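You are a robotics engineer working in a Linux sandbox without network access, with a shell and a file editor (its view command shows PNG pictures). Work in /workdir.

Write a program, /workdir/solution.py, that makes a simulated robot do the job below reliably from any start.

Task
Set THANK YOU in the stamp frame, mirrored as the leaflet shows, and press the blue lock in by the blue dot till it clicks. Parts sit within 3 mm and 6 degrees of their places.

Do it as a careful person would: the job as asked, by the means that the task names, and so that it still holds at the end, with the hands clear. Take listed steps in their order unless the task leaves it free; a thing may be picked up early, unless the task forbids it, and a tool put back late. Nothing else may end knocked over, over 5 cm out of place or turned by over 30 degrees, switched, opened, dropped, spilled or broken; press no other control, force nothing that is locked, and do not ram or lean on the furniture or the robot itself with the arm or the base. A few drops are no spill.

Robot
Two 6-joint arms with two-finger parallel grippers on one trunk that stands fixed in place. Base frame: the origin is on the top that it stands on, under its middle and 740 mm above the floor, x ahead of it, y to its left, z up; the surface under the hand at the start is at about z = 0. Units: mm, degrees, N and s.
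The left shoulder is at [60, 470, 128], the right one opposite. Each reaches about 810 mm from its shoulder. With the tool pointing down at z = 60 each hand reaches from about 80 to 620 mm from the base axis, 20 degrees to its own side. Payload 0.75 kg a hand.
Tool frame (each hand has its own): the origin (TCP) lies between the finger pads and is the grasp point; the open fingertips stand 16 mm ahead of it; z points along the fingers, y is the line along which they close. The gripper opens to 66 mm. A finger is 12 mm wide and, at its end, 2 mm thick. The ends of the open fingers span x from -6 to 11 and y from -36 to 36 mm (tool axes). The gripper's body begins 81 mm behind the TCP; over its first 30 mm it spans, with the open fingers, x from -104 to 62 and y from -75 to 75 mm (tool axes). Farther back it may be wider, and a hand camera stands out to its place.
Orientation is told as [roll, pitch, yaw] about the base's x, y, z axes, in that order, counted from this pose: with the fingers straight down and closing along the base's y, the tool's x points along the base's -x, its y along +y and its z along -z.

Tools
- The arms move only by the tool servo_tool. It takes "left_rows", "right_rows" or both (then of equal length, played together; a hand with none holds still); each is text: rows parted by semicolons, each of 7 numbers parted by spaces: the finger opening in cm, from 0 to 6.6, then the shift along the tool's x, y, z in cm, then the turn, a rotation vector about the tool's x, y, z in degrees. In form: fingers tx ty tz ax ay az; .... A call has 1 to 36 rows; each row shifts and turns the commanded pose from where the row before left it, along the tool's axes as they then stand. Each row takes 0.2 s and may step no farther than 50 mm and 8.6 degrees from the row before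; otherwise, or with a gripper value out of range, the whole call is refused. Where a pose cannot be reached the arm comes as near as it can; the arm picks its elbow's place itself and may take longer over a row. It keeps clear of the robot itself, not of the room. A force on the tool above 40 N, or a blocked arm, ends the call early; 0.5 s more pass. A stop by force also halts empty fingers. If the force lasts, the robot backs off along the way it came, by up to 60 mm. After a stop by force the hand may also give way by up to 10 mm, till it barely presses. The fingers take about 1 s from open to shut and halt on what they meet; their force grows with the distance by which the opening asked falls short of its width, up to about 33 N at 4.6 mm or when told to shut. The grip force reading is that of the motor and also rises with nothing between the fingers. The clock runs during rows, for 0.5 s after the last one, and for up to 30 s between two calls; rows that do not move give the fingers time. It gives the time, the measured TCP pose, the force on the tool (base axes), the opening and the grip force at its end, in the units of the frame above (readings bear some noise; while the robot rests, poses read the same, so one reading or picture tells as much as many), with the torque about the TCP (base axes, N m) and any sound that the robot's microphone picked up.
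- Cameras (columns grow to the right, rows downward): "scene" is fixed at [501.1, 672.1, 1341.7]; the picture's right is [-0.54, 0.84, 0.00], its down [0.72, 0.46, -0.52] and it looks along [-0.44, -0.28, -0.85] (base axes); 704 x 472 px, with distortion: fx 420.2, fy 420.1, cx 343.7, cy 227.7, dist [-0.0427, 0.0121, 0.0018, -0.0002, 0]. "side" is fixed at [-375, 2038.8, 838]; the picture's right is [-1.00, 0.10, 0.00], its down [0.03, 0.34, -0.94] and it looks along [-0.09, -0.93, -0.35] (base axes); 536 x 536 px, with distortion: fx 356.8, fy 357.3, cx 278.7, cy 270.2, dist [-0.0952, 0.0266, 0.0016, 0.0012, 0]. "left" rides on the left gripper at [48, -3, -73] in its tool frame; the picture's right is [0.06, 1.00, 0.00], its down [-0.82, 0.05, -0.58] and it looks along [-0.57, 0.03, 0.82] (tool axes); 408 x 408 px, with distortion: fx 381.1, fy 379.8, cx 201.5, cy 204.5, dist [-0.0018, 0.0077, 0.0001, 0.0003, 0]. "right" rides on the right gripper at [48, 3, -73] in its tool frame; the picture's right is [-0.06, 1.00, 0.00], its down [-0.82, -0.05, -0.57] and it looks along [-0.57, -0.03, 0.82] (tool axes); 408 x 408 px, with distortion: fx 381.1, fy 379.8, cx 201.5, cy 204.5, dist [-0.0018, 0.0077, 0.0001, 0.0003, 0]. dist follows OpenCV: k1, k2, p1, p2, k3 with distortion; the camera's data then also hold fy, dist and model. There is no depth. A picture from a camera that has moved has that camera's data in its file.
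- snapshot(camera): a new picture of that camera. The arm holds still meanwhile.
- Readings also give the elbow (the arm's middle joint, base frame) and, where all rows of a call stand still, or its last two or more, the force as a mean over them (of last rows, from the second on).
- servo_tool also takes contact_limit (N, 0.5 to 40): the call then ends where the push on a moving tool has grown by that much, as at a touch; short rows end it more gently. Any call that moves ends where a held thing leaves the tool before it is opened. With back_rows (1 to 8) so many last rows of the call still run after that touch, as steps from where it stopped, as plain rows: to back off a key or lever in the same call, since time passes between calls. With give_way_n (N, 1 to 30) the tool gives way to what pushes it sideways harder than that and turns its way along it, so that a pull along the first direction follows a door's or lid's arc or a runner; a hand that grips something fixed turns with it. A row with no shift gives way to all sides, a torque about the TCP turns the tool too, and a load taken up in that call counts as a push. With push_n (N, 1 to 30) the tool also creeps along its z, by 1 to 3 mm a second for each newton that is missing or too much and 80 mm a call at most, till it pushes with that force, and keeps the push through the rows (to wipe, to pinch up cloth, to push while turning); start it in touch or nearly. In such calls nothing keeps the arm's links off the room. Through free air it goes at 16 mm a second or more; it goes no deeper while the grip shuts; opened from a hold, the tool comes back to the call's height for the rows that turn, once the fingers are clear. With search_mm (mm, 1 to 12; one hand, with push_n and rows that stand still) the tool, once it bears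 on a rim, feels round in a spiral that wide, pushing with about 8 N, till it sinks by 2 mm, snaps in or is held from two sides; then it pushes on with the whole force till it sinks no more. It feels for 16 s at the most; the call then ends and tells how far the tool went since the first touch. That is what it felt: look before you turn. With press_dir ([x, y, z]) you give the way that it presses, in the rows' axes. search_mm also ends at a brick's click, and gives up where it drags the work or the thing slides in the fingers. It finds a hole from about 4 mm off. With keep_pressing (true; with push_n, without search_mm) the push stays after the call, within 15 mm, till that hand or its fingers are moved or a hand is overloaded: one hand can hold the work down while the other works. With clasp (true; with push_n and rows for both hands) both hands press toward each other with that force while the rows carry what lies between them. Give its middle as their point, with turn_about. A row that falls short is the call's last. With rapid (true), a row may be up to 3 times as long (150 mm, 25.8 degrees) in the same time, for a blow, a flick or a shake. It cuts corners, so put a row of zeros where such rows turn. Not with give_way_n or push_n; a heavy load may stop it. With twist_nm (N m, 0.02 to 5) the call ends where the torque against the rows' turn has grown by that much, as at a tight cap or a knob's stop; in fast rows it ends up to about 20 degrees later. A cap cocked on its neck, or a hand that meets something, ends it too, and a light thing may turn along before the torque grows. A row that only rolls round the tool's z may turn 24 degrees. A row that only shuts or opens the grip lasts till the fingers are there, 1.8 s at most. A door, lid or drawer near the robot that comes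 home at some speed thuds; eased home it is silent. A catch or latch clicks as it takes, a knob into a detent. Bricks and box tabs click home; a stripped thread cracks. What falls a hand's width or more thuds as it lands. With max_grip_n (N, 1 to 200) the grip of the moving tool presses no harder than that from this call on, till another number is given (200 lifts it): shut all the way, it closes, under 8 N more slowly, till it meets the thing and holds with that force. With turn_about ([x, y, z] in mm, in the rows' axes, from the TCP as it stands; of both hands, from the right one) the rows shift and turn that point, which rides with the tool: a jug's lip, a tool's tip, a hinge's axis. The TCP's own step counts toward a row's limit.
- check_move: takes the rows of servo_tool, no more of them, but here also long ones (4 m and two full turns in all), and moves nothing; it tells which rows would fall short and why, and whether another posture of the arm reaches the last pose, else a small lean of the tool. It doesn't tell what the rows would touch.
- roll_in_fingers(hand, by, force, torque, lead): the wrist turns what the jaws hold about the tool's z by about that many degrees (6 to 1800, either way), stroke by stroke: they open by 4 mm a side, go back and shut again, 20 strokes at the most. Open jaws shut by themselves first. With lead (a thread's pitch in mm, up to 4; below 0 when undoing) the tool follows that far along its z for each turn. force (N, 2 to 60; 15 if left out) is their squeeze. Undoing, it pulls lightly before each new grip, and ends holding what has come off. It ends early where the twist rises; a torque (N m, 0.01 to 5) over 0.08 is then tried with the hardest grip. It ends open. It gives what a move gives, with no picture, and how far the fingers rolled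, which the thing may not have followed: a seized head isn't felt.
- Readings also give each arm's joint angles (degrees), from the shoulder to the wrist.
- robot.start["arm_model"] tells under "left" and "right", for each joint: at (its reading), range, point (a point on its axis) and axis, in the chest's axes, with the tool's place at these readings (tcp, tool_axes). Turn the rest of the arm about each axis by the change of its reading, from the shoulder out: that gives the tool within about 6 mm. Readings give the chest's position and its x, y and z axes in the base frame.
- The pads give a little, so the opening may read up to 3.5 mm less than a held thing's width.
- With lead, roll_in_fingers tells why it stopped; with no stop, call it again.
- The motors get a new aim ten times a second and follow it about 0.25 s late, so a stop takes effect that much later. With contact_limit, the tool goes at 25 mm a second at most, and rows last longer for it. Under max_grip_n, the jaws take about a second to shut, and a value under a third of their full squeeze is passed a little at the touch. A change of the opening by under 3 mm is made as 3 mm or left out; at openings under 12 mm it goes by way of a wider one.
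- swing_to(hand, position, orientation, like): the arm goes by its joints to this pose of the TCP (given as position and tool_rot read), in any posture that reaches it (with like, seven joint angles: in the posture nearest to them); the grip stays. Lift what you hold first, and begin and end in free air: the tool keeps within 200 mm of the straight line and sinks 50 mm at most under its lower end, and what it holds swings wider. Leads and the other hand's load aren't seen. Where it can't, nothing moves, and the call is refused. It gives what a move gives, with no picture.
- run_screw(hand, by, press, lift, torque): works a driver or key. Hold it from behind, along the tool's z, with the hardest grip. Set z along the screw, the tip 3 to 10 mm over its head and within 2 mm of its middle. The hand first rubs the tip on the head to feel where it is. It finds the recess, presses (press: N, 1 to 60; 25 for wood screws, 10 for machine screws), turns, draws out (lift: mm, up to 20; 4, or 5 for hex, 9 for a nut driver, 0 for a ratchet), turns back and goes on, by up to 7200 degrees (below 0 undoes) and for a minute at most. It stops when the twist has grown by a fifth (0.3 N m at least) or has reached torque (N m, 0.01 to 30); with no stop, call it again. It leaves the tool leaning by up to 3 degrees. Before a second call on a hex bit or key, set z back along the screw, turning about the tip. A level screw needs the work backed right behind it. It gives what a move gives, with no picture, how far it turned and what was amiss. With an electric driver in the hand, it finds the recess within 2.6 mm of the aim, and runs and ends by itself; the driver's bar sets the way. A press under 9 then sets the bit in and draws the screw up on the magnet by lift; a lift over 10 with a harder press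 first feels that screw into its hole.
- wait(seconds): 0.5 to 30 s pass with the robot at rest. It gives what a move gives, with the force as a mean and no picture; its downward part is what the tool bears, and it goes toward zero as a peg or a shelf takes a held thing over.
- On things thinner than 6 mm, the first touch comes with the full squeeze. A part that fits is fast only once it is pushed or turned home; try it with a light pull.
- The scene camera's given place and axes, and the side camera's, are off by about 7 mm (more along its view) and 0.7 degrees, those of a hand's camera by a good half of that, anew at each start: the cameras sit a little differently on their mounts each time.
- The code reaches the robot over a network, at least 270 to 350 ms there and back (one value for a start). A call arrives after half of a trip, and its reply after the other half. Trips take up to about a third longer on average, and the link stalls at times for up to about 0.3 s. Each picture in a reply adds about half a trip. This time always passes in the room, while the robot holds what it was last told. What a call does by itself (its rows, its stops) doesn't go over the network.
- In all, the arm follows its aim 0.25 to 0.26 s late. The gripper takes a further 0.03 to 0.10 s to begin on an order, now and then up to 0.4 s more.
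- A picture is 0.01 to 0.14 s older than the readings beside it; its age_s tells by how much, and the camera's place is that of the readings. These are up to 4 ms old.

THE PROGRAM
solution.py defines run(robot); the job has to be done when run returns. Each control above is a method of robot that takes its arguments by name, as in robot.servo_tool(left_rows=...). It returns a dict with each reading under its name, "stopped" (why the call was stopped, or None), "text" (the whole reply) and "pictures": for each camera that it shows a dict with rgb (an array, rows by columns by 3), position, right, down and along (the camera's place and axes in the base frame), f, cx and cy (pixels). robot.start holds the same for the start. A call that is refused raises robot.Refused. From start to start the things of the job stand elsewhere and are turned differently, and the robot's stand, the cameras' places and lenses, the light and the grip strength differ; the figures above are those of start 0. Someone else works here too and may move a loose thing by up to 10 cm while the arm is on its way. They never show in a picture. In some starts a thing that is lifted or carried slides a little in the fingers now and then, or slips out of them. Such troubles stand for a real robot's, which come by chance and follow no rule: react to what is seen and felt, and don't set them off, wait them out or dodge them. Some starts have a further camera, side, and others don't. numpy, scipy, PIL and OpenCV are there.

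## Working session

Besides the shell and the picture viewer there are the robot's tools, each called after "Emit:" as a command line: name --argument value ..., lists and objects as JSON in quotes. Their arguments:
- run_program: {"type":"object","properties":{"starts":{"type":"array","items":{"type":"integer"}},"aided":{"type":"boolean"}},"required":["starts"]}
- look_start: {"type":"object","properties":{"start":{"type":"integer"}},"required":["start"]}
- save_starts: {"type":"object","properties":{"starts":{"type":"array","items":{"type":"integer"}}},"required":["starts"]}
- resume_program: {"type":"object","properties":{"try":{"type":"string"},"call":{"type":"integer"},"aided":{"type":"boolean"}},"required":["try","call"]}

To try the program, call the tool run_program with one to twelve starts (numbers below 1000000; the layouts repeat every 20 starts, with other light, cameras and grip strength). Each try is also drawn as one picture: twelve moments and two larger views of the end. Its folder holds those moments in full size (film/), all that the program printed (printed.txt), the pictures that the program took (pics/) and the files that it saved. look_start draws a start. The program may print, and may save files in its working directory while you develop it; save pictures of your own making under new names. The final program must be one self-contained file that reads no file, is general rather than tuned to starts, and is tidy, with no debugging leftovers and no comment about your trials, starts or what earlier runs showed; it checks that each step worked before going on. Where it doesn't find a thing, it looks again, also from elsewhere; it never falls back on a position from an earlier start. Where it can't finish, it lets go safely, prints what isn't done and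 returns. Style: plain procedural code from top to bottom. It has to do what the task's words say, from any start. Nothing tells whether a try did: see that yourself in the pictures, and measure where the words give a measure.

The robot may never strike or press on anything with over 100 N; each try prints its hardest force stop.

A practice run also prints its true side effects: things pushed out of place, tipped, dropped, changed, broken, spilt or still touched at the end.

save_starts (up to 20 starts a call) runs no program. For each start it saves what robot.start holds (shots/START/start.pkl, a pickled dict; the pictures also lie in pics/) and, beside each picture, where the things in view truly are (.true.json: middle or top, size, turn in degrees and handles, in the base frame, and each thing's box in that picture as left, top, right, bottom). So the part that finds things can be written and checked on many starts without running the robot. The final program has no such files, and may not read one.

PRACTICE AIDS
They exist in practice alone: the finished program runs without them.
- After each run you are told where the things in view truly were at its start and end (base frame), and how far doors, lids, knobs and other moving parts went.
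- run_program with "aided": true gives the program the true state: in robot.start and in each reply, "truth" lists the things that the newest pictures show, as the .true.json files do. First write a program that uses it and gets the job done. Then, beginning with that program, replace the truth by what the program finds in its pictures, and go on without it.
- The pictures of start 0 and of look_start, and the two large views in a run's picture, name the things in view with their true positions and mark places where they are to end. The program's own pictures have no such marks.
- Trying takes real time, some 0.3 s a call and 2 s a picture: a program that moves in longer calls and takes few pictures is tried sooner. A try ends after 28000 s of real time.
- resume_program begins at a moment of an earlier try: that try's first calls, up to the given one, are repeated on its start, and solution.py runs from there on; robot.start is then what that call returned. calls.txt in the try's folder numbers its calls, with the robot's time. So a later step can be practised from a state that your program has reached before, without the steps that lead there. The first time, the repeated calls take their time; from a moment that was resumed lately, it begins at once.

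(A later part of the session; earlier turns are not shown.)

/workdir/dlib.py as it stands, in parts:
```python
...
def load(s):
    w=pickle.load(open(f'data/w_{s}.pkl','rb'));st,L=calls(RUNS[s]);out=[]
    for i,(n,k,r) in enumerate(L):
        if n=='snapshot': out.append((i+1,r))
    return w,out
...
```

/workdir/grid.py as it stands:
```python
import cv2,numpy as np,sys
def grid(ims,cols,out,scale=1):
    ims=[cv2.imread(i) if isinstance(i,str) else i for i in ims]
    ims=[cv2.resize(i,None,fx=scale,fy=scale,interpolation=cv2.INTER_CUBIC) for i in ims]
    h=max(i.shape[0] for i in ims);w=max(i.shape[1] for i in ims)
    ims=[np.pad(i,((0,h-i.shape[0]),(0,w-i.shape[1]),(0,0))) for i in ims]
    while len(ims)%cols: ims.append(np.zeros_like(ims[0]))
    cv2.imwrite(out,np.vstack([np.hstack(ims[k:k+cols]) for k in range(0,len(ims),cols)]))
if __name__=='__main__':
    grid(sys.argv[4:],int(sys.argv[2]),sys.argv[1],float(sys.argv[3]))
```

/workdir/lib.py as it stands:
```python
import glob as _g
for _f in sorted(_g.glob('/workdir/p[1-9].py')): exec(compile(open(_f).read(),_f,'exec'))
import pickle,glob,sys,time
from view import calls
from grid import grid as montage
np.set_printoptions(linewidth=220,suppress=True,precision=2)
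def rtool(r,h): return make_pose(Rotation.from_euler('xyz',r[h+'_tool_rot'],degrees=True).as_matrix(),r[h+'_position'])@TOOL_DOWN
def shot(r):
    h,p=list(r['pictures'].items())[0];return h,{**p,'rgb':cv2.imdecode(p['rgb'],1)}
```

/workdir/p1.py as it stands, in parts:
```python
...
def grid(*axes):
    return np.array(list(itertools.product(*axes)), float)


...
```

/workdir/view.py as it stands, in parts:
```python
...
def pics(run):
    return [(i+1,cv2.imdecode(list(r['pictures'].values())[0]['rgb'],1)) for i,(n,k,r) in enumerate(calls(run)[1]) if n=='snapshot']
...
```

```bash
cd /workdir; cat p6.py p7.py
```

```text
# ---------------------------------------------------------------- planning

def symmetries(name):
    """The turns that leave a part looking the same."""
    halves = [turn(Z, 0), turn(Z, np.pi), turn(X, np.pi), turn(Y, np.pi)]
    if name == 'spacer':
        return np.array(halves + [half @ turn(X, np.pi / 2) for half in halves])
    return np.array(halves if name == 'lock' else halves[:2] if name in ('H', 'N', 'O') else halves[:1])


def misplacement(world, thing):
    """How a part is shifted and turned from its place, in the frame's axes."""
    steps = difference(invert(world.frame) @ thing.pose @ symmetries(thing.name), slot(thing.name))
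    return steps[length(steps[:, 3:]).argmin()]


def is_next(world, thing):
    return thing.name == LINE[world.count]


def in_line(world, thing):
    """Whether a part stands in the channel about at its place. The parts that follow push it home."""
    if thing.name not in LINE:
        return False
    step = misplacement(world, thing)
    return (np.abs(step[:3]) < [4, 4, 10 if thing.name == 'lock' else 5]).all() and length(step[3:]) < 8 * DEG


def shortfall(gap, least, ample):
    """A cost that grows as a gap falls from ample to the least allowed."""
    return np.where(gap < least, np.inf, 3 * ramp(gap, ample, least) ** 2)


def rate(arm, tools, hovers, opening, boxes):
    """The cost of tool poses and the poses above them: strain, slant, and want of room for the hand."""
    costs = strain(joints_for(arm, tools)) + 0.5 * strain(joints_for(arm, hovers)) + 1.5 * (1 + tools[:, 2, 2])
    for points, least, ample in [(finger_points(opening), 0, 7), (body_points(), 5, 20)]:
        possible = np.isfinite(costs)
        costs[possible] += shortfall(clearance(tools[possible], points, boxes), least, ample)
    return costs


def staying_bonus(arm, hovers):
    """Favours the plan that the hand is already following."""
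    steps = difference(hovers, whereabouts(arm))
    return 1.0 * ramp(length(steps[:, 3:]), 20 * DEG, 6 * DEG) * ramp(length(steps[:, :2]), 90, 10)


def raised(poses, sizes):
    """The shift that lifts parts at these poses above all the others."""
    return shift(Z * (PARTS_TOP + 10 + half_height(poses, sizes) - poses[..., 2, 3])[..., None])


def turns_left(name, poses):
    """How many quarter turns it takes to stand parts at these poses up. An unread part should lie."""
    if name == 'unread':
        return 1 + 0.5 * np.abs(poses[..., 2, 2])
    return np.arccos(np.clip((poses[..., None, :, :] @ symmetries(name))[..., 2, 2].max(-1), -1, 1)) / (np.pi / 2)


def slot_plans(world, arm, part, grips, opening):
    """For each grip, the cost of setting the part straight into the frame, and the turn that it goes in with.
    Shut fingers that stand out beyond the part meet the line: a letter only pushes it, but the lock would be held up."""
    costs = np.full((len(grips), len(symmetries(part.name))), np.inf)
    if is_next(world, part):
        place = world.frame @ slot(part.name)
        tools = place @ invert(grips[:, None] @ symmetries(part.name))
        upright = (tools[..., 2, 2] < -np.cos(24 * DEG)) & (np.abs(tools[..., :3, 1] @ place[:3, 1]) > 0.95)
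        if upright.any():
            hovers = raised(place, part.size) @ tools[upright]
            gaps = clearance(tools[upright], finger_outline(), line_boxes(world))
            costs[upright] = shortfall(gaps, 0, 5) if part.name == 'lock' else shortfall(gaps, -8, 1)
            costs[upright] += rate(arm, tools[upright], hovers, opening, obstacles(world, part))
            if arm.held is not None:
                costs[upright] -= staying_bonus(arm, hovers)
    return costs.min(1), symmetries(part.name)[costs.argmin(1)]


def stances(part):
    """The six ways for a part to stand on the board, and what each costs in further handling."""
    faces = np.array([turn(Z, 0), turn(X, np.pi)] + [turn(axis, side * np.pi / 2) for axis in (X, Y) for side in (-1, 1)])
    return shift(Z * (BOARD_TOP + half_height(faces, part.size))[:, None]) @ faces, 6 + 12 * turns_left(part.name, faces)


def stance_costs(part, grips, opening):
    """What each stance would cost with each grip on an empty board."""
    poses, further = stances(part)
    tools = poses @ invert(grips)[:, None]
    costs = further + 1.5 * (1 + tools[..., 2, 2])
    for points, least, ample in [(finger_points(opening)[:8], 0, 7), (box_corners(HAND_BOXES), 5, 20)]:
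        costs += shortfall((tools[..., 2, :3] @ points.T).min(-1) + tools[..., 2, 3] - BOARD_TOP, least, ample)
    return costs


def open_spots(world, part):
    """Spots on the board to put a part down on, with costs that favour room and easy reach."""
    spots = carry(world.board, grid(np.arange(-240, 241, 20), np.arange(-110, 111, 20), [-BOARD_TOP / 2]))
    boxes = part_boxes(world, part) + [(world.frame, FRAME_SIZE)]
    room = np.min([box_distance(spots + 22 * Z, pose, size) for pose, size in boxes], 0)
    reach = strain(joints_for(world.arms[0], shift(spots + 60 * Z) @ turn(Z, -np.pi / 3) @ TOOL_DOWN))
    costs = 0.5 * shortfall(room, 28, 55) + ramp(room, 100, 30) + np.minimum(reach, 3) + world.whim[:len(spots)]
    chosen = []
    for k in np.argsort(costs)[:max(np.isfinite(costs).sum(), 1)]:
        if len(chosen) < 24 and all(length(spots[k] - spots[other]) > 35 for other in chosen):
            chosen.append(k)
    return spots[chosen], costs[chosen]


def board_plan(world, arm, part, grip, opening, spots):
    """The cheapest way to stand a held part on the board: its cost and the part's pose, or None."""
    poses, further = stances(part)
    bare, least, best = stance_costs(part, grip[None], opening)[0], np.inf, None
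    for stance in np.argsort(bare):
        if bare[stance] >= least + 1:
            break
        places = (shift(spots[0])[:, None] @ turn(Z, np.arange(0, 360, 20) * DEG) @ poses[stance]).reshape(-1, 4, 4)
        tools = places @ invert(grip)
        hovers = raised(places, part.size) @ tools
        costs = further[stance] + np.repeat(spots[1], 18) + world.whim[:len(places)]
        costs += rate(arm, tools, hovers, opening, obstacles(world, part))
        if arm.held is not None:
            costs -= staying_bonus(arm, hovers)
        if costs.min() < least:
            least, best = costs.min(), places[costs.argmin()]
    return least, best


def grips_across(part, axis):
    """Grips that close along one of the part's axes, as its poses in the tool's axes, by orientation
    and by the fingertips' place on it. Also what each costs for a poor hold."""
    across = [turn(Z, np.pi / 2), turn(Z, 0), turn(X, np.pi / 2)][axis]
    turns = (turn(Y, np.arange(0, 360, 7.5) * DEG) @ np.array([across, turn(X, np.pi) @ across])[:, None]).reshape(-1, 4, 4)
    turns = turns[(part.pose @ invert(turns))[:, 2, 2] < -np.cos(58 * DEG)]
    offsets = grid([-8, -5, -2.5, 0, 2.5, 5, 8], [0], np.arange(-8, 11, 2))
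    grips = shift(FINGERTIP + offsets) @ turns[:, None]
    pad = carry(invert(grips), FINGERTIP + grid([-3.5, 0, 3.5], [0], [-1, -4, -7, -10]))
    bite = ramp((part.size / 2 - np.abs(pad)).min(-1), -1.5, 2.5).mean(-1)
    return grips, shortfall(bite, 0.45, 1) + 0.003 * (offsets ** 2).sum(1)


def best_grasp(world, part):
    """The arm and grasp that bring a part toward its place at the least cost, or None."""
    options = []
    for arm, axis in itertools.product(world.arms, range(3)):
        opening = part.size[axis] + 2 * FINGER_ROOM
        grips, costs = grips_across(part, axis)
        good = np.isfinite(costs)
        if not good.any():
            continue
        tools = part.pose @ invert(grips[good])
        back = np.maximum((PARTS_TOP + 12 - carry(tools, FINGERTIP[None])[:, 0, 2]) / -tools[:, 2, 2], 40)
        hovers = tools @ shift(-Z * back[:, None])
        costs[good] += rate(arm, tools, hovers, opening, obstacles(world, part)) - staying_bonus(arm, hovers)
        hover_poses, direct, staged = np.zeros_like(grips), np.full(costs.shape, np.inf), np.full(costs.shape, np.inf)
        hover_poses[good], good = hovers, np.isfinite(costs)
        if good.any():
            direct[good] = slot_plans(world, arm, part, grips[good], opening)[0]
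            staged[good] = stance_costs(part, grips[good], opening).min(1)
        for row, k in enumerate((costs + np.minimum(direct, staged)).argmin(1)):
            options.append(SimpleNamespace(arm=arm, grip=grips[row, k], hover=hover_poses[row, k], opening=opening,
                                           cost=costs[row, k], direct=direct[row, k], staged=staged[row, k]))
    options.sort(key=lambda option: option.cost + min(option.direct, option.staged))
    best, least, spots = None, np.inf, open_spots(world, part)
    for rank, option in enumerate(options):
        if option.cost + min(option.direct, option.staged) >= least - 0.1 * rank:
            break
        if option.staged < option.direct:
            option.staged = board_plan(world, option.arm, part, option.grip, option.opening, spots)[0]
        if option.cost + min(option.direct, option.staged) < least:
            best, least = option, option.cost + min(option.direct, option.staged)
    return best


# ---------------------------------------------------------------- handling

def successor(world, thing):
    """What the list now holds in a thing's place, or None."""
    same = [other for other in world.things if family(other.name) == family(thing.name)
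            and length(other.pose[:3, 3] - thing.pose[:3, 3]) < 18]
    return min(same, key=lambda other: length(other.pose[:3, 3] - thing.pose[:3, 3]), default=None)


def withdraw(world, arm):
    rise(world, arm, -whereabouts(arm)[:3, 2])


def let_go(world, arm):
    """Opens the fingers, lists the part where the hand left it, draws back and looks."""
    part, width = arm.held, arm.held.size[closing_axis(arm.grip)]
    part.pose, part.shown, part.doubts = whereabouts(arm) @ arm.grip, 0.5, 0
    if holding(arm):
        keep(world, part)
    arm.held = None
    set_fingers(world, arm, width + 2 * FINGER_ROOM)
    withdraw(world, arm)
    observe(world, look(world, arm))


def weigh_width(arm):
    """What the fingers' opening tells: the give of the pads, an unread block's width, or which side of the lock they hold."""
    part, axis = arm.held, closing_axis(arm.grip)
    width = arm.width + np.median(arm.gives or [PAD_GIVE])
    if part.name == 'unread' and axis == 0 and 12 < width < 32:
        part.size = np.r_[width, part.size[1:]]
    elif part.name == 'lock' and axis > 0 and (width > 28.5) != (axis == 2):
        arm.grip = arm.grip @ turn(X, np.pi / 2)
    elif part.name in STROKES and abs(width - part.size[axis]) < 1.2:
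        arm.gives.append(part.size[axis] - arm.width)
    return abs(width - part.size[axis]) < 3.5 or (part.name == 'unread' and 12 < width < 36)


def close_on(world, part, grasp):
    """Goes the last of the way, shuts the fingers and lifts. False if they hold nothing of the part's width."""
    arm, axis = grasp.arm, closing_axis(grasp.grip)
    if not place_tool(world, arm, part.pose @ invert(grasp.grip), (2, 2, 2.5)):
        withdraw(world, arm)
        observe(world, look(world, arm))
        return False
    grip = invert(whereabouts(arm)) @ part.pose
    set_fingers(world, arm, 0)
    closing = grip[:3, axis] * np.sign(grip[1, axis])
    arm.held, arm.grip = part, nudge(grip, np.r_[-grip[1, 3] * Y, np.cross(closing, Y)])
    world.things = [thing for thing in world.things if thing is not part]
    if not weigh_width(arm):
        let_go(world, arm)
        return False
    rise(world, arm)
    return True


def pick_up(world, part):
    """Closes in on a part, looking and planning anew at each stage. Gives the arm that holds it, or None."""
    name = part.name
    for stage in range(7):
        grasp = best_grasp(world, part)
        if grasp is None:
            return None
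        arm, tool = grasp.arm, part.pose @ invert(grasp.grip)
        step = difference(invert(tool) @ whereabouts(arm), np.eye(4))
        short = FINGERTIP[2] + 5 - carry(grasp.grip, CORNERS * part.size)[:, 2].min()
        lined_up = stage > 0 and length(step[3:]) < 16 * DEG and length(step[:2]) < 18 and step[2] > -150
        if lined_up and step[2] > -short - 10 and length(step[3:]) < 9 * DEG and length(step[:2]) < 6:
            return arm if close_on(world, part, grasp) else None
        arm.opening = grasp.opening
        if lined_up:
            glide(world, arm, tool @ shift(-short * Z))
        else:
            for any_arm in world.arms:
                withdraw(world, any_arm)
            travel(world, arm, grasp.hover)
        observe(world, look(world, arm))
        part = successor(world, part)
        if part is None or part.name != name:
            return None
    return None


def check_load(world, arm):
    """Looks at the held part and at what lies below it. None if the part is gone."""
    view = look(world, arm)
    if not holding(arm):
        return None
    measure_grip(world, view)
    observe(world, view)
    return view


def put_down(world, arm, place):
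    """Lowers the held part until it stands on the board."""
    glide(world, arm, shift(8 * Z) @ place @ invert(arm.grip))
    for _ in range(3):
        glide(world, arm, shift(-2 * Z) @ place @ invert(arm.grip), pace=4)
        if (whereabouts(arm) @ arm.grip)[2, 3] < place[2, 3] + 2:
            break
        place = shift(-1.5 * Z) @ place


def line_up(world, arm):
    """Measures the held part and the frame in one picture. Gives how the part is off its place,
    or None if it is gone, has tipped in the fingers, or is no longer the next."""
    view = check_load(world, arm)
    if view is None or not is_next(world, arm.held):
        return None
    step = difference(invert(world.frame) @ view.tool @ arm.grip, slot(arm.held.name))
    return step if length(step[3:]) < 12 * DEG else None


def tool_at(world, arm, along, above):
    """The tool's pose that holds its part so far along the channel from its place, and so far above it."""
    return world.frame @ shift([along, 0, above]) @ slot(arm.held.name) @ invert(arm.grip)


def enter_channel(world, arm):
    """Lowers the held part into the channel a little short of the line. The lock has no room for that:
    it pushes the line tight and goes down along its end. False if the part doesn't go in."""
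    mouth = CHANNEL_SIZE[2] + 4
    for attempt in range(3):
        for _ in range(3):
            place_tool(world, arm, tool_at(world, arm, -ENTRY_GAP, mouth), (2.5, 0.8, 2.5))
            step = line_up(world, arm)
            if step is None:
                return False
            if abs(step[1]) < 1 and length(step[3:]) < 2.5 * DEG and step[0] < -2.5:
                break
        entry = -ENTRY_GAP
        if arm.held.name == 'lock':
            entry = 1.5 + attempt
            glide(world, arm, tool_at(world, arm, entry, mouth), pace=3)
        glide(world, arm, tool_at(world, arm, entry, 3), pace=3)
        if difference(whereabouts(arm), tool_at(world, arm, entry, 0))[2] < 10:
            return True
        glide(world, arm, shift(8 * Z) @ whereabouts(arm))
    return False


def push_home(world, arm):
    """Slides the held part up to the line, or presses the lock down. The arm is soft: the farther it aims
    beyond the place, the harder it pushes."""
    if arm.held.name == 'lock':
        for depth in (4, 12, 20):
            if world.clicked or line_up(world, arm) is None:
                break
            glide(world, arm, tool_at(world, arm, 0, -depth), pace=3)
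            glide(world, arm, whereabouts(arm))
        return
    for push in (2.5, 4.5, 6.5):
        glide(world, arm, tool_at(world, arm, push, -push / 2), pace=3)
        step = line_up(world, arm)
        if step is None or (step[0] > -1 and step[2] < 2.5):
            return


def press_lock(world, lock):
    """Presses on the lock with shut fingertips, harder and harder, until it clicks."""
    top = world.frame @ slot('lock') @ shift([-2, 0, lock.size[2] / 2])
    tools = top @ turn(Z, np.arange(4) * np.pi / 2) @ TOOL_DOWN @ shift(-FINGERTIP)
    hovers = shift(32 * Z) @ tools
    costs = [rate(arm, shift(14 * Z) @ tools, hovers, 0, obstacles(world, lock)) - staying_bonus(arm, hovers) for arm in world.arms]
    index, best = np.unravel_index(np.argmin(costs), np.shape(costs))
    arm, tool = world.arms[index], invert(world.frame) @ tools[best]
    above = max(misplacement(world, lock)[2], 0) + 6
    arm.opening = WIDE_OPEN
    travel(world, arm, hovers[best])
    observe(world, look(world, arm))
    set_fingers(world, arm, 0)
    for depth in (12, 20, 28):
        if world.clicked or not place_tool(world, arm, shift(above * Z) @ world.frame @ tool, (1.5, 1.5, 2.5)):
            break
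        glide(world, arm, shift(-depth * Z) @ world.frame @ tool, pace=3)
    glide(world, arm, hovers[best])
    set_fingers(world, arm, WIDE_OPEN)
    observe(world, look(world, arm))


def as_it_hangs(arm, spots):
    """The held part's pose at the nearest spot, unturned, with it or the hand just touching the board."""
    here = whereabouts(arm)
    spot = spots[length(spots - here[:3, 3]).argmin()]
    drop = carry(here, hand_points(arm))[:, 2].min() - BOARD_TOP - 2
    return shift([*(spot - here[:3, 3])[:2], -drop]) @ here @ arm.grip


def deliver(world, arm):
    """Takes the held part into the frame if the grip allows it, and else to the board, turned toward upright."""
    part, to_frame = arm.held, True
    opening = part.size[closing_axis(arm.grip)] + 2 * FINGER_ROOM
    for stages_left in reversed(range(8)):
        if check_load(world, arm) is None:
            break
        spots = open_spots(world, part)
        cost, place = board_plan(world, arm, part, arm.grip, opening, spots)
        direct, symmetry = slot_plans(world, arm, part, arm.grip[None], opening)
        into_frame = to_frame and stages_left > 0 and direct[0] < cost + 1
        if into_frame:
            arm.grip = arm.grip @ symmetry[0]
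            place = world.frame @ shift(-ENTRY_GAP * X) @ slot(part.name)
        elif place is None:
            place = as_it_hangs(arm, spots[0])
        hover = raised(place, part.size) @ place @ invert(arm.grip)
        step = difference(hover, whereabouts(arm))
        if length(step[:3]) > 30 or length(step[3:]) > 15 * DEG:
            travel(world, arm, hover)
            if stages_left:
                continue
        if not into_frame:
            put_down(world, arm, place)
            break
        if enter_channel(world, arm):
            push_home(world, arm)
            break
        to_frame = False
        rise(world, arm)
    let_go(world, arm)
```

```bash
cd /workdir; cat p9.py; cat devtail.py devhooks.py; cat brief.sh seg.sh tr.py rep.py
```

```text
# ---------------------------------------------------------------- the job

def known(world, name):
    named = [thing for thing in world.things if thing.name == name]
    return max(named, key=lambda thing: thing.score, default=None)


def survey(world):
    """Looks the board and its surroundings over, row by row."""
    spots = grid(np.linspace(290, -290, 5), [-135, 0, 125], [10]).reshape(5, 3, 3)
    spots[1::2] = spots[1::2, ::-1]
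    for spot in carry(world.board, spots.reshape(-1, 3)):
        view = look_at(world, [world.arms[int(spot[1] < 0)]], spot, 290)
        if view is not None:
            learn_grey(world, view)
            observe(world, view)


def search(world, name, scatter):
    """Looks for a part from new places, beginning where it was last seen, until it or a new unread block turns up."""
    unread = sum(thing.name == 'unread' for thing in world.things)
    start = world.last_seen.get(name, world.board[:3, 3])
    spots = carry(world.board, grid(np.linspace(-420, 420, 7), [-260, -135, 0, 125], [10]))
    spots[:, :2] += world.random.normal(0, scatter, (len(spots), 2))
    for spot in [start * [1, 1, 0], *spots[np.argsort(length(spots - start))]]:
        view = look_at(world, world.arms, spot, 290)
        if view is not None:
            observe(world, view)
        if known(world, name) or (name in STROKES and sum(thing.name == 'unread' for thing in world.things) > unread):
            return


def examine(world, thing):
    """Looks at an unread block from above and from both ends. Gives it back if it is still unread."""
    for end in (0, 1, -1):
        along = thing.pose[:3, 2] * [1, 1, 0]
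        if end == 1:
            ends = along * np.sign(thing.pose[2, 2] + 0.01)
        direction = Z if end == 0 else Z + 1.2 * end * ends
        view = look_at(world, world.arms, thing.pose[:3, 3], 160, direction=direction)
        if view is not None:
            observe(world, view)
        thing = successor(world, thing)
        if thing is None or thing.name != 'unread':
            return None
    return thing


def move_part(world, part):
    world.whim = world.random.uniform(0, 0.3, 500)
    world.last_seen[part.name] = part.pose[:3, 3]
    arm = pick_up(world, part)
    if arm is not None:
        deliver(world, arm)
    for arm in world.arms:
        withdraw(world, arm)


def look_over_line(world, name, attempt):
    slant = world.frame[:3, :3] @ [[0, 0, 1], [-0.6, 0, 1], [-0.4, 0.6, 1], [-0.4, -0.6, 1]][attempt % 4]
    view = look_at(world, world.arms, (world.frame @ slot(name))[:3, 3], 170, direction=slant)
    if view is not None:
        observe(world, view)


def strays(world):
    """The loose things that lie in or on the frame, from the blue dot's end on."""
    things = [thing for thing in world.things if box_distance(thing.pose[:3, 3], world.frame, FRAME_SIZE + [0, 0, 80]) < 0]
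    return sorted(things, key=lambda thing: thing.pose[:3, 3] @ world.frame[:3, 0])


def tries_at(world, thing):
    return sum(length(thing.pose[:3, 3] - place) < 25 for place in world.tried)


def work_on(world, name, attempt):
    """Takes the next step toward setting a part."""
    part = known(world, name)
    unread = [thing for thing in world.things if thing.name == 'unread' and tries_at(world, thing) < 2]
    in_the_way = [thing for thing in strays(world) if tries_at(world, thing) < 3]
    if part is not None and in_line(world, part):
        if name == 'lock':
            press_lock(world, part)
        else:
            look_over_line(world, name, attempt)
    elif in_the_way:
        world.tried.append(in_the_way[0].pose[:3, 3])
        move_part(world, in_the_way[0])
    elif part is not None:
        move_part(world, part)
    elif name in STROKES and unread:
        block = min(unread, key=lambda thing: abs(thing.size[0] - SIZES[name][0]) + 10 * tries_at(world, thing))
        world.tried.append(block.pose[:3, 3])
        block = examine(world, block)
        if block is not None:
            move_part(world, block)
    else:
        search(world, name, min(8 * attempt, 40))
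        world.tried = []


def make_world(robot):
    arms = [SimpleNamespace(hand=hand, calibration=np.zeros(16), skew=np.zeros(6), opening=WIDE_OPEN, in_step=False,
                            held=None, grip=None, gives=[], grey=np.zeros(3), greys=[]) for hand in SIDE]
    world = SimpleNamespace(robot=robot, arms=arms, things=[], last_seen={}, tried=[], frame=None, board=None, leaflet=None,
                            count=0, doubts={}, clicked=False, random=np.random.default_rng(0))
    note_reply(world, robot.start)
    for arm in arms:
        arm.command = arm.joints
    return world


def do_job(world):
    """Gives what is left undone, or None."""
    if not (find_frame(world) and calibrate(world)):
        return 'the stamp frame was not found, so nothing is set'
    world.leaflet = world.board @ shift([0, 180, -BOARD_TOP / 2]) @ turn(X, -LEAFLET_LEAN)
    survey(world)
    attempts = dict.fromkeys(LINE, 0)
    while not world.clicked and attempts[LINE[world.count]] < 24:
        name = LINE[world.count]
        work_on(world, name, attempts[name])
        attempts[name] += 1
    missing = LINE[world.count:-1] + ([] if world.clicked else ['lock'])
    return 'not set: ' + ', '.join(missing) if missing else None


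def run(robot):
    world = make_world(robot)
    swing(world, world.arms[1], PARKED)
    undone = do_job(world)
    for arm in world.arms:
        move_joints(world, arm, PARKED)
    print('Not done: ' + undone if undone else 'THANK YOU is set and the lock has clicked.')


# ======== development logging only
import pickle as _pk, time as _time, traceback as _tb, os as _os
np.set_printoptions(linewidth=220, suppress=True, precision=2)
_LOG = []
_DBG = []
def dbg(*a):
    _DBG.append('[%d] ' % len(_LOG) + ' '.join(str(x) for x in a))
class _Rec:
    def __init__(s, robot):
        s._r = robot; s.start = robot.start; s.Refused = robot.Refused
    def __getattr__(s, name):
        def call(**kw):
            try:
                r = getattr(s._r, name)(**kw)
            except s.Refused as e:
                _LOG.append((name, kw, 'REFUSED ' + str(e))); dbg('REFUSED', name, e); raise
            _LOG.append((name, kw, {k: v for k, v in r.items() if k != 'pictures'}))
            if name == 'snapshot':
                _LOG[-1][2]['pictures'] = {c: {**p, 'rgb': cv2.imencode('.png', p['rgb'])[1]} for c, p in r['pictures'].items()}
            else:
                extra = [l for l in r['text'].split('\n') if l and not l.startswith(('left_', 'right_', 'chest', 'time_s', 'left joints allow', 'right joints allow'))]
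                if extra or r['stopped']: dbg(name, 'STOPPED' if r['stopped'] else '', r['stopped'] or '', extra)
            return r
        return call
_run = run
def _wrap(name, after):
    f = globals()[name]
    def g(*a, **k):
        r = f(*a, **k); after(r, *a, **k); return r
    globals()[name] = g
def _save(robot):
    _pk.dump(({k: v for k, v in robot.start.items() if k != 'pictures'}, _LOG), open('calls.pkl', 'wb'))
    open('dbg.txt', 'w').write('\n'.join(_DBG) + '\n')
def run(robot):
    t = _time.process_time()
    try:
        _run(_Rec(robot))
    except Exception:
        print(_tb.format_exc()[-1500:])
    finally:
        print('calls', len(_LOG), 'pics', sum(l[0] == 'snapshot' for l in _LOG), 'cpu %.0f' % (_time.process_time() - t))
        _save(robot)
_U = np.array([1, 1, 1, DEG, DEG, DEG])
def _t(p): return 'None' if p is None else '%s%s ln%.0f s%.2f' % (p.name, p.pose[:3, 3].round(1), np.degrees(lean(p.pose)), p.score)
def _pre(name, before):
    f = globals()[name]
    def g(*a, **k):
        before(*a, **k); return f(*a, **k)
    globals()[name] = g
_STATES = {}
def _state(w, *a):
    r, w.robot = w.robot, None
    rep, w.reply = w.reply, {k: v for k, v in w.reply.items() if k != 'pictures'}
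    _STATES[len(_LOG)] = _pk.dumps(w); w.robot = r; w.reply = rep
    _pk.dump(_STATES, open('states.pkl', 'wb')) if a and a[0] == 'save' else None
_WORLD = []
_wrap('make_world', lambda r, robot: _WORLD.append(r))
_save0 = _save
def _save(robot):
    _save0(robot); _pk.dump(_STATES, open('states.pkl', 'wb'))
_pre('look', _state)
_wrap('sight_landmark', lambda r, w, v, lm: r or dbg('not seen', lm))
_wrap('move_joints', lambda r, w, a, j: dbg('  travel', a.hand, np.degrees(j).round(0), 'err', np.degrees(a.joints - j).round(1), 'tcp', a.reading[:3, 3].round(0)))
_wrap('glide', lambda r, w, a, t, **k: dbg('    glide', (t @ shift(FINGERTIP))[:3, 3].round(0), 'miss', (difference(whereabouts(a) @ shift(FINGERTIP), t @ shift(FINGERTIP)) / _U).round(1), 'F', np.round(w.reply[a.hand + '_contact_force'])))
_wrap('swing', lambda r, w, a, j: dbg('  swing', a.hand, 'err', np.degrees(a.joints - j).round(1)))
_wrap('survey', lambda r, w: dbg('SURVEY', '; '.join(_t(t) for t in w.things)))
_pre('work_on', lambda w, n, k: (_state(w), dbg('WORK', n, k, _t(known(w, n)), 't=%.0f' % w.reply['time_s'])))
_pre('search', lambda w, n, k: dbg('SEARCH', n))
_wrap('examine', lambda r, w, t: dbg('EXAMINED', _t(t), '->', _t(successor(w, t))))
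_wrap('best_grasp', lambda r, w, p: dbg('  grasp', _t(p), 'NONE' if r is None else '%s ax%d tilt %.0f c%.1f d%.1f s%.1f off %s' % (r.arm.hand, closing_axis(r.grip), np.degrees(np.arccos(-(p.pose @ invert(r.grip))[2, 2])), r.cost, r.direct, r.staged, (r.grip[:3, 3] - FINGERTIP)[::2])))
_wrap('set_fingers', lambda r, w, a, o: dbg('  fingers %.0f -> %.1f' % (o, a.width)))
_mg = measure_grip
def measure_grip(w, v):
    g = v.arm.grip; r = _mg(w, v); dbg('  grip %.2f' % r, 'change', (difference(v.arm.grip, g) / _U).round(1), 'at', (v.arm.grip[:3, 3] - FINGERTIP).round(1), 'w', v.arm.width); return r
_rf = follow_frame
def follow_frame(w, v, d):
    g = w.frame; r = _rf(w, v, d); c = (difference(w.frame, g) / _U)[[0, 1, 2, 5]].round(1)
    if np.abs(c).max() > 1.2: dbg('  frame', r, c)
    return r
_wrap('line_up', lambda r, w, a: dbg('  line_up', None if r is None else (r / _U).round(1)))
_pre('press_lock', lambda w, l: dbg('PRESS'))
_wrap('enter_channel', lambda r, w, a: dbg('  ENTER', r))
_pre('put_down', lambda w, a, p: dbg('  PUT', p[:3, 3].round(0), 'turns %.1f' % turns_left(a.held.name, p)))
_wrap('as_it_hangs', lambda r, a, s: dbg('  AS IT HANGS'))
_wrap('let_go', lambda r, w, a: dbg('  RELEASED count', w.count, w.doubts if any(w.doubts.values()) else ''))
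_wrap('pick_up', lambda r, w, p: r is None and dbg('  PICK FAILED'))
#!/bin/sh
# brief.sh RUN : one line per work step
awk '/SURVEY/{next} /WORK/{if(l)print l; l=$0; sub(/WORK /,"",l); next} /ENTER/{l=l" E:"$NF} /PICK FAILED/{l=l" PICKFAIL"} /NONE/{l=l" NONE"} /PUT/{l=l" PUT"$NF} /STOPPED/{l=l" STOP"} /SEARCH/{l=l" SEARCH"} /EXAMINED/{l=l" EXAM"} /PRESS/{l=l" PRESS"} /heard/{l=l" "$NF} /HANGS/{l=l" HANGS"} /RELEASED/{l=l" c"$4} /REFUSED/{l=l" REFUSED"} /out of reach/{l=l" REACH"} END{print l}' runs/$1*/dbg.txt | sed 's/  */ /g; s/\[ /[/g'
#!/bin/sh
# seg.sh RUN lo hi
awk -F'[][]' -v a=$2 -v b=$3 '$2>=a && $2<=b' runs/$1*/dbg.txt | sed 's/  */ /g; s/\[ /[/g; s/\. / /g; s/\.\]/]/g' | cut -c1-170
# tr.py RUN name-part call... : truth at calls
import sys
from view import calls
L=calls(sys.argv[1])[1]
ids=[]
for a in sys.argv[3:]:
    if '-' in a: lo,hi=map(int,a.split('-'));ids+=[i+1 for i,l in enumerate(L) if l[0]=='snapshot' and lo<=i+1<=hi]
    else: ids.append(int(a))
for i in ids:
    t=L[i-1][2].get('truth');t=t['things'] if isinstance(t,dict) else t
    print(i,'; '.join(('%s %s y%s t%s'%(x['name'].replace('letter ','').replace(' block','').replace('stamp ','').replace('type ',''),x['centre'],x['yaw'],x['tilt'])).replace('.0','').replace(', ',' ') for x in t or [] if any(k in x['name'] for k in sys.argv[2].split(','))))
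# rep.py RUN call... : re-run perception on logged pictures from the saved states and draw the result
from dlib import *
def state(run,i):
    d=sorted(glob.glob('runs/'+run+'*'))[-1]
    if d not in CACHE: CACHE[d]=pickle.load(open(d+'/states.pkl','rb')),calls(run)[1]
    S,L=CACHE[d];w=pickle.loads(S[i-1]);r=L[i-1][2];h,p=shot(r);arm=w.arms[h=='right'];v=make_view(arm,p,arm.width);read_colours(v);v.rgb=p['rgb'];return w,v,r
CACHE={}
def picture(w,v,i,k=1):
    im=cv2.resize(v.rgb[...,::-1],None,fx=k,fy=k,interpolation=cv2.INTER_CUBIC)
    for t in w.things:
        if (t.pose[:3,3]-v.camera[:3,3])@v.camera[:3,2]>30:
            draw(im,v,t,dict(unread=(0,0,255),spacer=(255,0,255)).get(t.name,(0,255,0)),k);cv2.putText(im,'%.2f'%t.score,tuple((project(v,t.pose[:3,3])*k).astype(int).tolist()),0,.45,(255,255,255),1)
    if v.arm.held is not None: draw(im,v,SimpleNamespace(name=v.arm.held.name,size=v.arm.held.size,pose=v.tool@v.arm.grip),(255,255,0),k)
    e=frame_edges()[:,0];e=carry(w.frame,e[e[:,2]>12]);e=e[(e-v.camera[:3,3])@v.camera[:3,2]>30]
    for p in project(v,e)*k: cv2.circle(im,(int(p[0]*16),int(p[1]*16)),16,(0,255,255),-1,cv2.LINE_AA,4)
    cv2.putText(im,str(i),(4,24),0,.9,(0,255,0),2);return im
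def rerun(w,v):
    arm=v.arm
    if arm.held is not None and holding(arm): measure_grip(w,v)
    observe(w,v)
if __name__=='__main__':
    o=[];ids=[]
    for a in sys.argv[2:]:
        if '-' in a: lo,hi=map(int,a.split('-'));ids+=[i+1 for i,l in enumerate(calls(sys.argv[1])[1]) if l[0]=='snapshot' and lo<=i+1<=hi]
        else: ids.append(int(a))
    for i in ids:
        w,v,r=state(sys.argv[1],i);rerun(w,v);o.append(picture(w,v,i))
    montage(o,4,'v/a.png',1)
```

```bash
cd /workdir; ls runs | tr '\n' ' '; echo; python - <<'E'
import json,glob
for s in range(20):
    f=glob.glob(f'shots/{s}/*scene*.true.json') or glob.glob(f'shots/{s}/pics/*scene*.true.json')
    t=json.load(open(f[0]))
    t=t['things'] if isinstance(t,dict) else t
    for x in t:
        if 'lock' in x['name'] and 'block' not in x['name'].replace('lock block',''): print(s,x)
E
cat view.py dlib.py
```

```text
002_start0 003_start0 004_start1 004_start5 004_start9 005_start1 005_start13 005_start5 005_start9 006_start13 007_start13 008_start2 009_start1 010_start22 010_start24 010_start26 010_start27 010_start31 010_start34 010_start35 010_start36 010_start37 010_start39 011_start40 012_start40 012_start41 013_start40 014_start45 014_start49 015_start42 015_start43 015_start44 015_start48 
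0 {'name': 'type lock', 'centre': [421.0, -30.0, 20.0], 'size': [16.0, 28.0, 29.0], 'yaw': 109.0, 'tilt': 90, 'foot_top_z': [12.0, 28.0], 'box': [162, 311, 176, 322]}
1 {'name': 'type lock', 'centre': [456.0, 46.0, 20.0], 'size': [16.0, 28.0, 29.0], 'yaw': 22.0, 'tilt': 90, 'foot_top_z': [12.0, 28.0], 'box': [224, 369, 235, 381]}
2 {'name': 'type lock', 'centre': [430.0, 89.0, 20.0], 'size': [16.0, 28.0, 29.0], 'yaw': 30.0, 'tilt': 90, 'foot_top_z': [12.0, 28.0], 'box': [509, 241, 524, 250]}
3 {'name': 'type lock', 'centre': [386.0, 83.0, 20.0], 'size': [16.0, 28.0, 29.0], 'yaw': 145.0, 'tilt': 90, 'foot_top_z': [12.0, 28.0], 'box': [321, 360, 334, 375]}
4 {'name': 'type lock', 'centre': [414.0, 49.0, 20.0], 'size': [16.0, 28.0, 29.0], 'yaw': -96.0, 'tilt': 90, 'foot_top_z': [12.0, 28.0], 'box': [134, 141, 143, 148]}
5 {'name': 'type lock', 'centre': [433.0, -10.0, 20.0], 'size': [16.0, 28.0, 29.0], 'yaw': 113.0, 'tilt': 90, 'foot_top_z': [12.0, 28.0], 'box': [556, 242, 565, 252]}
6 {'name': 'type lock', 'centre': [477.0, 153.0, 20.0], 'size': [16.0, 28.0, 29.0], 'yaw': 1.0, 'tilt': 90, 'foot_top_z': [12.0, 28.0], 'box': [205, 356, 222, 372]}
7 {'name': 'type lock', 'centre': [508.0, -57.0, 14.0], 'size': [16.0, 28.0, 29.0], 'yaw': 0.0, 'tilt': 119, 'foot_top_z': [0.0, 28.0]}
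8 {'name': 'type lock', 'centre': [404.0, -1.0, 20.0], 'size': [16.0, 28.0, 29.0], 'yaw': 78.0, 'tilt': 90, 'foot_top_z': [12.0, 28.0], 'box': [135, 216, 142, 221]}
9 {'name': 'type lock', 'centre': [423.0, -46.0, 20.0], 'size': [16.0, 28.0, 29.0], 'yaw': -93.0, 'tilt': 90, 'foot_top_z': [12.0, 28.0], 'box': [118, 223, 127, 229]}
10 {'name': 'type lock', 'centre': [481.0, 113.0, 20.0], 'size': [16.0, 28.0, 29.0], 'yaw': -24.0, 'tilt': 90, 'foot_top_z': [12.0, 28.0], 'box': [539, 245, 553, 254]}
11 {'name': 'type lock', 'centre': [419.0, 75.0, 20.0], 'size': [16.0, 28.0, 29.0], 'yaw': 77.0, 'tilt': 90, 'foot_top_z': [12.0, 28.0], 'box': [550, 231, 560, 238]}
12 {'name': 'type lock', 'centre': [425.0, -42.0, 20.0], 'size': [16.0, 28.0, 29.0], 'yaw': 170.0, 'tilt': 90, 'foot_top_z': [12.0, 28.0], 'box': [558, 255, 566, 261]}
13 {'name': 'type lock', 'centre': [392.0, 82.0, 20.0], 'size': [16.0, 28.0, 29.0], 'yaw': -118.0, 'tilt': 90, 'foot_top_z': [12.0, 28.0], 'box': [243, 108, 249, 113]}
14 {'name': 'type lock', 'centre': [482.0, 121.0, 20.0], 'size': [16.0, 28.0, 29.0], 'yaw': -26.0, 'tilt': 90, 'foot_top_z': [12.0, 28.0], 'box': [519, 259, 530, 267]}
15 {'name': 'type lock', 'centre': [452.0, -21.0, 20.0], 'size': [16.0, 28.0, 29.0], 'yaw': 168.0, 'tilt': 90, 'foot_top_z': [12.0, 28.0], 'box': [554, 243, 565, 251]}
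16 {'name': 'type lock', 'centre': [475.0, 75.0, 20.0], 'size': [16.0, 28.0, 29.0], 'yaw': 162.0, 'tilt': 90, 'foot_top_z': [12.0, 28.0]}
17 {'name': 'type lock', 'centre': [391.0, -4.0, 20.0], 'size': [16.0, 28.0, 29.0], 'yaw': 174.0, 'tilt': 90, 'foot_top_z': [12.0, 28.0], 'box': [518, 305, 528, 315]}
18 {'name': 'type lock', 'centre': [466.0, 10.0, 20.0], 'size': [16.0, 28.0, 29.0], 'yaw': -91.0, 'tilt': 90, 'foot_top_z': [12.0, 28.0], 'box': [547, 253, 557, 261]}
19 {'name': 'type lock', 'centre': [458.0, 38.0, 20.0], 'size': [16.0, 28.0, 29.0], 'yaw': -137.0, 'tilt': 90, 'foot_top_z': [12.0, 28.0]}
import pickle,glob,sys,cv2,numpy as np
from grid import grid
def calls(run): return pickle.load(open(sorted(glob.glob('runs/'+run+'*'))[-1]+'/calls.pkl','rb'))
def pics(run):
    return [(i+1,cv2.imdecode(list(r['pictures'].values())[0]['rgb'],1)) for i,(n,k,r) in enumerate(calls(run)[1]) if n=='snapshot']
if __name__=='__main__':
    # view.py run first_call last_call cols scale
    a,b=int(sys.argv[2]),int(sys.argv[3]);o=[]
    for i,im in pics(sys.argv[1]):
        if a<=i<=b:
            im=im[:,:,::-1].copy();cv2.putText(im,str(i),(4,24),0,.9,(0,255,0),2);o.append(im)
    grid(o,int(sys.argv[4]),'v/a.png',float(sys.argv[5]))
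from lib import *
RUNS={1:'009_start1',**{s:'010_start%d'%s for s in (22,24,26,27,31,34,35,36,37,39)}}
def load(s):
    w=pickle.load(open(f'data/w_{s}.pkl','rb'));st,L=calls(RUNS[s]);out=[]
    for i,(n,k,r) in enumerate(L):
        if n=='snapshot': out.append((i+1,r))
    return w,out
def mkview(w,r):
    h,p=shot(r);v=make_view(w.arms[h=='right'],p,r.get(h+'_gripper_width',66));read_colours(v);v.rgb=p['rgb'];return v
def truth(r):
    t=r['truth'];t=t['things'] if isinstance(t,dict) else t;o={}
    for x in t:
        n=x['name']
        if n.startswith('letter'): o[n[7].upper()]=x
        elif n.startswith('spacer'): o['spacer']=x
        elif n=='type lock': o['lock']=x
    return o
def draw(im,v,t,col=(0,255,0),k=1):
    c=project(v,carry(t.pose,CORNERS*t.size))*k+(k-1)/2;eye=carry(invert(t.pose),v.camera[None,:3,3])[0]
    for i in range(8):
        for b,ax in ((4,0),(2,1),(1,2)):
            if not i&b:
                oth=[a for a in range(3) if a!=ax]
                if any(np.sign(CORNERS[i,a])*eye[a]>t.size[a]/2 for a in oth): cv2.line(im,tuple((c[i]*16).astype(int).tolist()),tuple((c[i|b]*16).astype(int).tolist()),col,1,cv2.LINE_AA,4)
    if t.name in STROKES and eye[2]>17:
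        for s in STROKES[t.name]:
            p=np.array(s)*[t.size[0]/2-4,9.5];p=project(v,carry(t.pose,np.c_[p,np.full(len(p),INK_HEIGHT)]))*k+(k-1)/2
            cv2.polylines(im,[(p*16).astype(np.int32)],False,(0,255,255),1,cv2.LINE_AA,4)
def prep(w):
    w.leaflet=w.board@shift([0,180,-6])@turn(X,-LEAFLET_LEAN);w.things=[];w.frame_turn=0;w.count=0;w.doubts={}
```

View /workdir/start0/pics/000_scene.png

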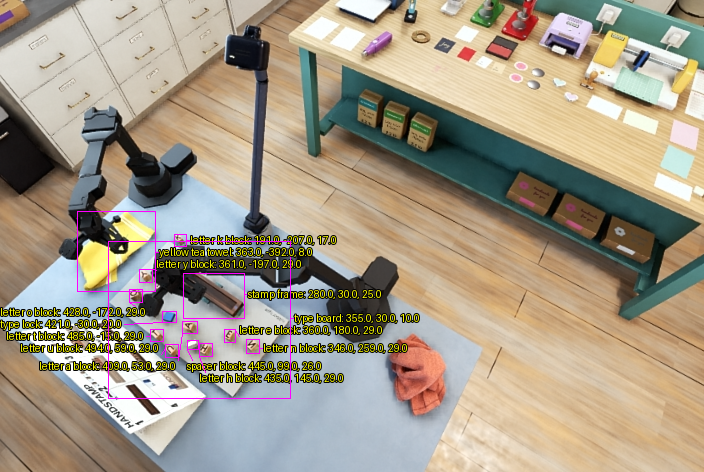

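```bash
cd /workdir; cat > t13.py <<'E'
# t13.py RUN... : biggest blue blobs, enlarged
import sys
from view import *
o=[]
for run in sys.argv[2:]:
    c=[]
    for i,im in pics(run):
        f=im.astype(np.float32)+6
        a=np.log(f[...,0]/f[...,2])
        m=(cv2.GaussianBlur(a,(0,0),1.5)<-0.85).astype(np.uint8)
        n,lab,st,cen=cv2.connectedComponentsWithStats(m)
        if n<2: continue
        k=1+st[1:,4].argmax()
        x,y,w,h,ar=st[k]
        if ar>1500 and ar<40000 and x>2 and y>2 and x+w<406 and y+h<406: c.append((ar,i,im,cen[k],max(w,h)))
    c.sort(key=lambda t:-t[0])
    for ar,i,im,cen,s in sorted(c[:int(sys.argv[1])],key=lambda t:t[1]):
        s=int(s*1.3);cr=cv2.getRectSubPix(im,(s,s),tuple(cen));cr=cv2.resize(cr,(300,300),interpolation=cv2.INTER_CUBIC)[...,::-1].copy()
        cv2.putText(cr,'%s %d'%(run[-2:],i),(4,20),0,.6,(0,255,0),2);o.append(cr)
grid(o,5,'v/a.png',1)
E
python t13.py 10 015_start42 015_start43
```

```text
(no output)
```

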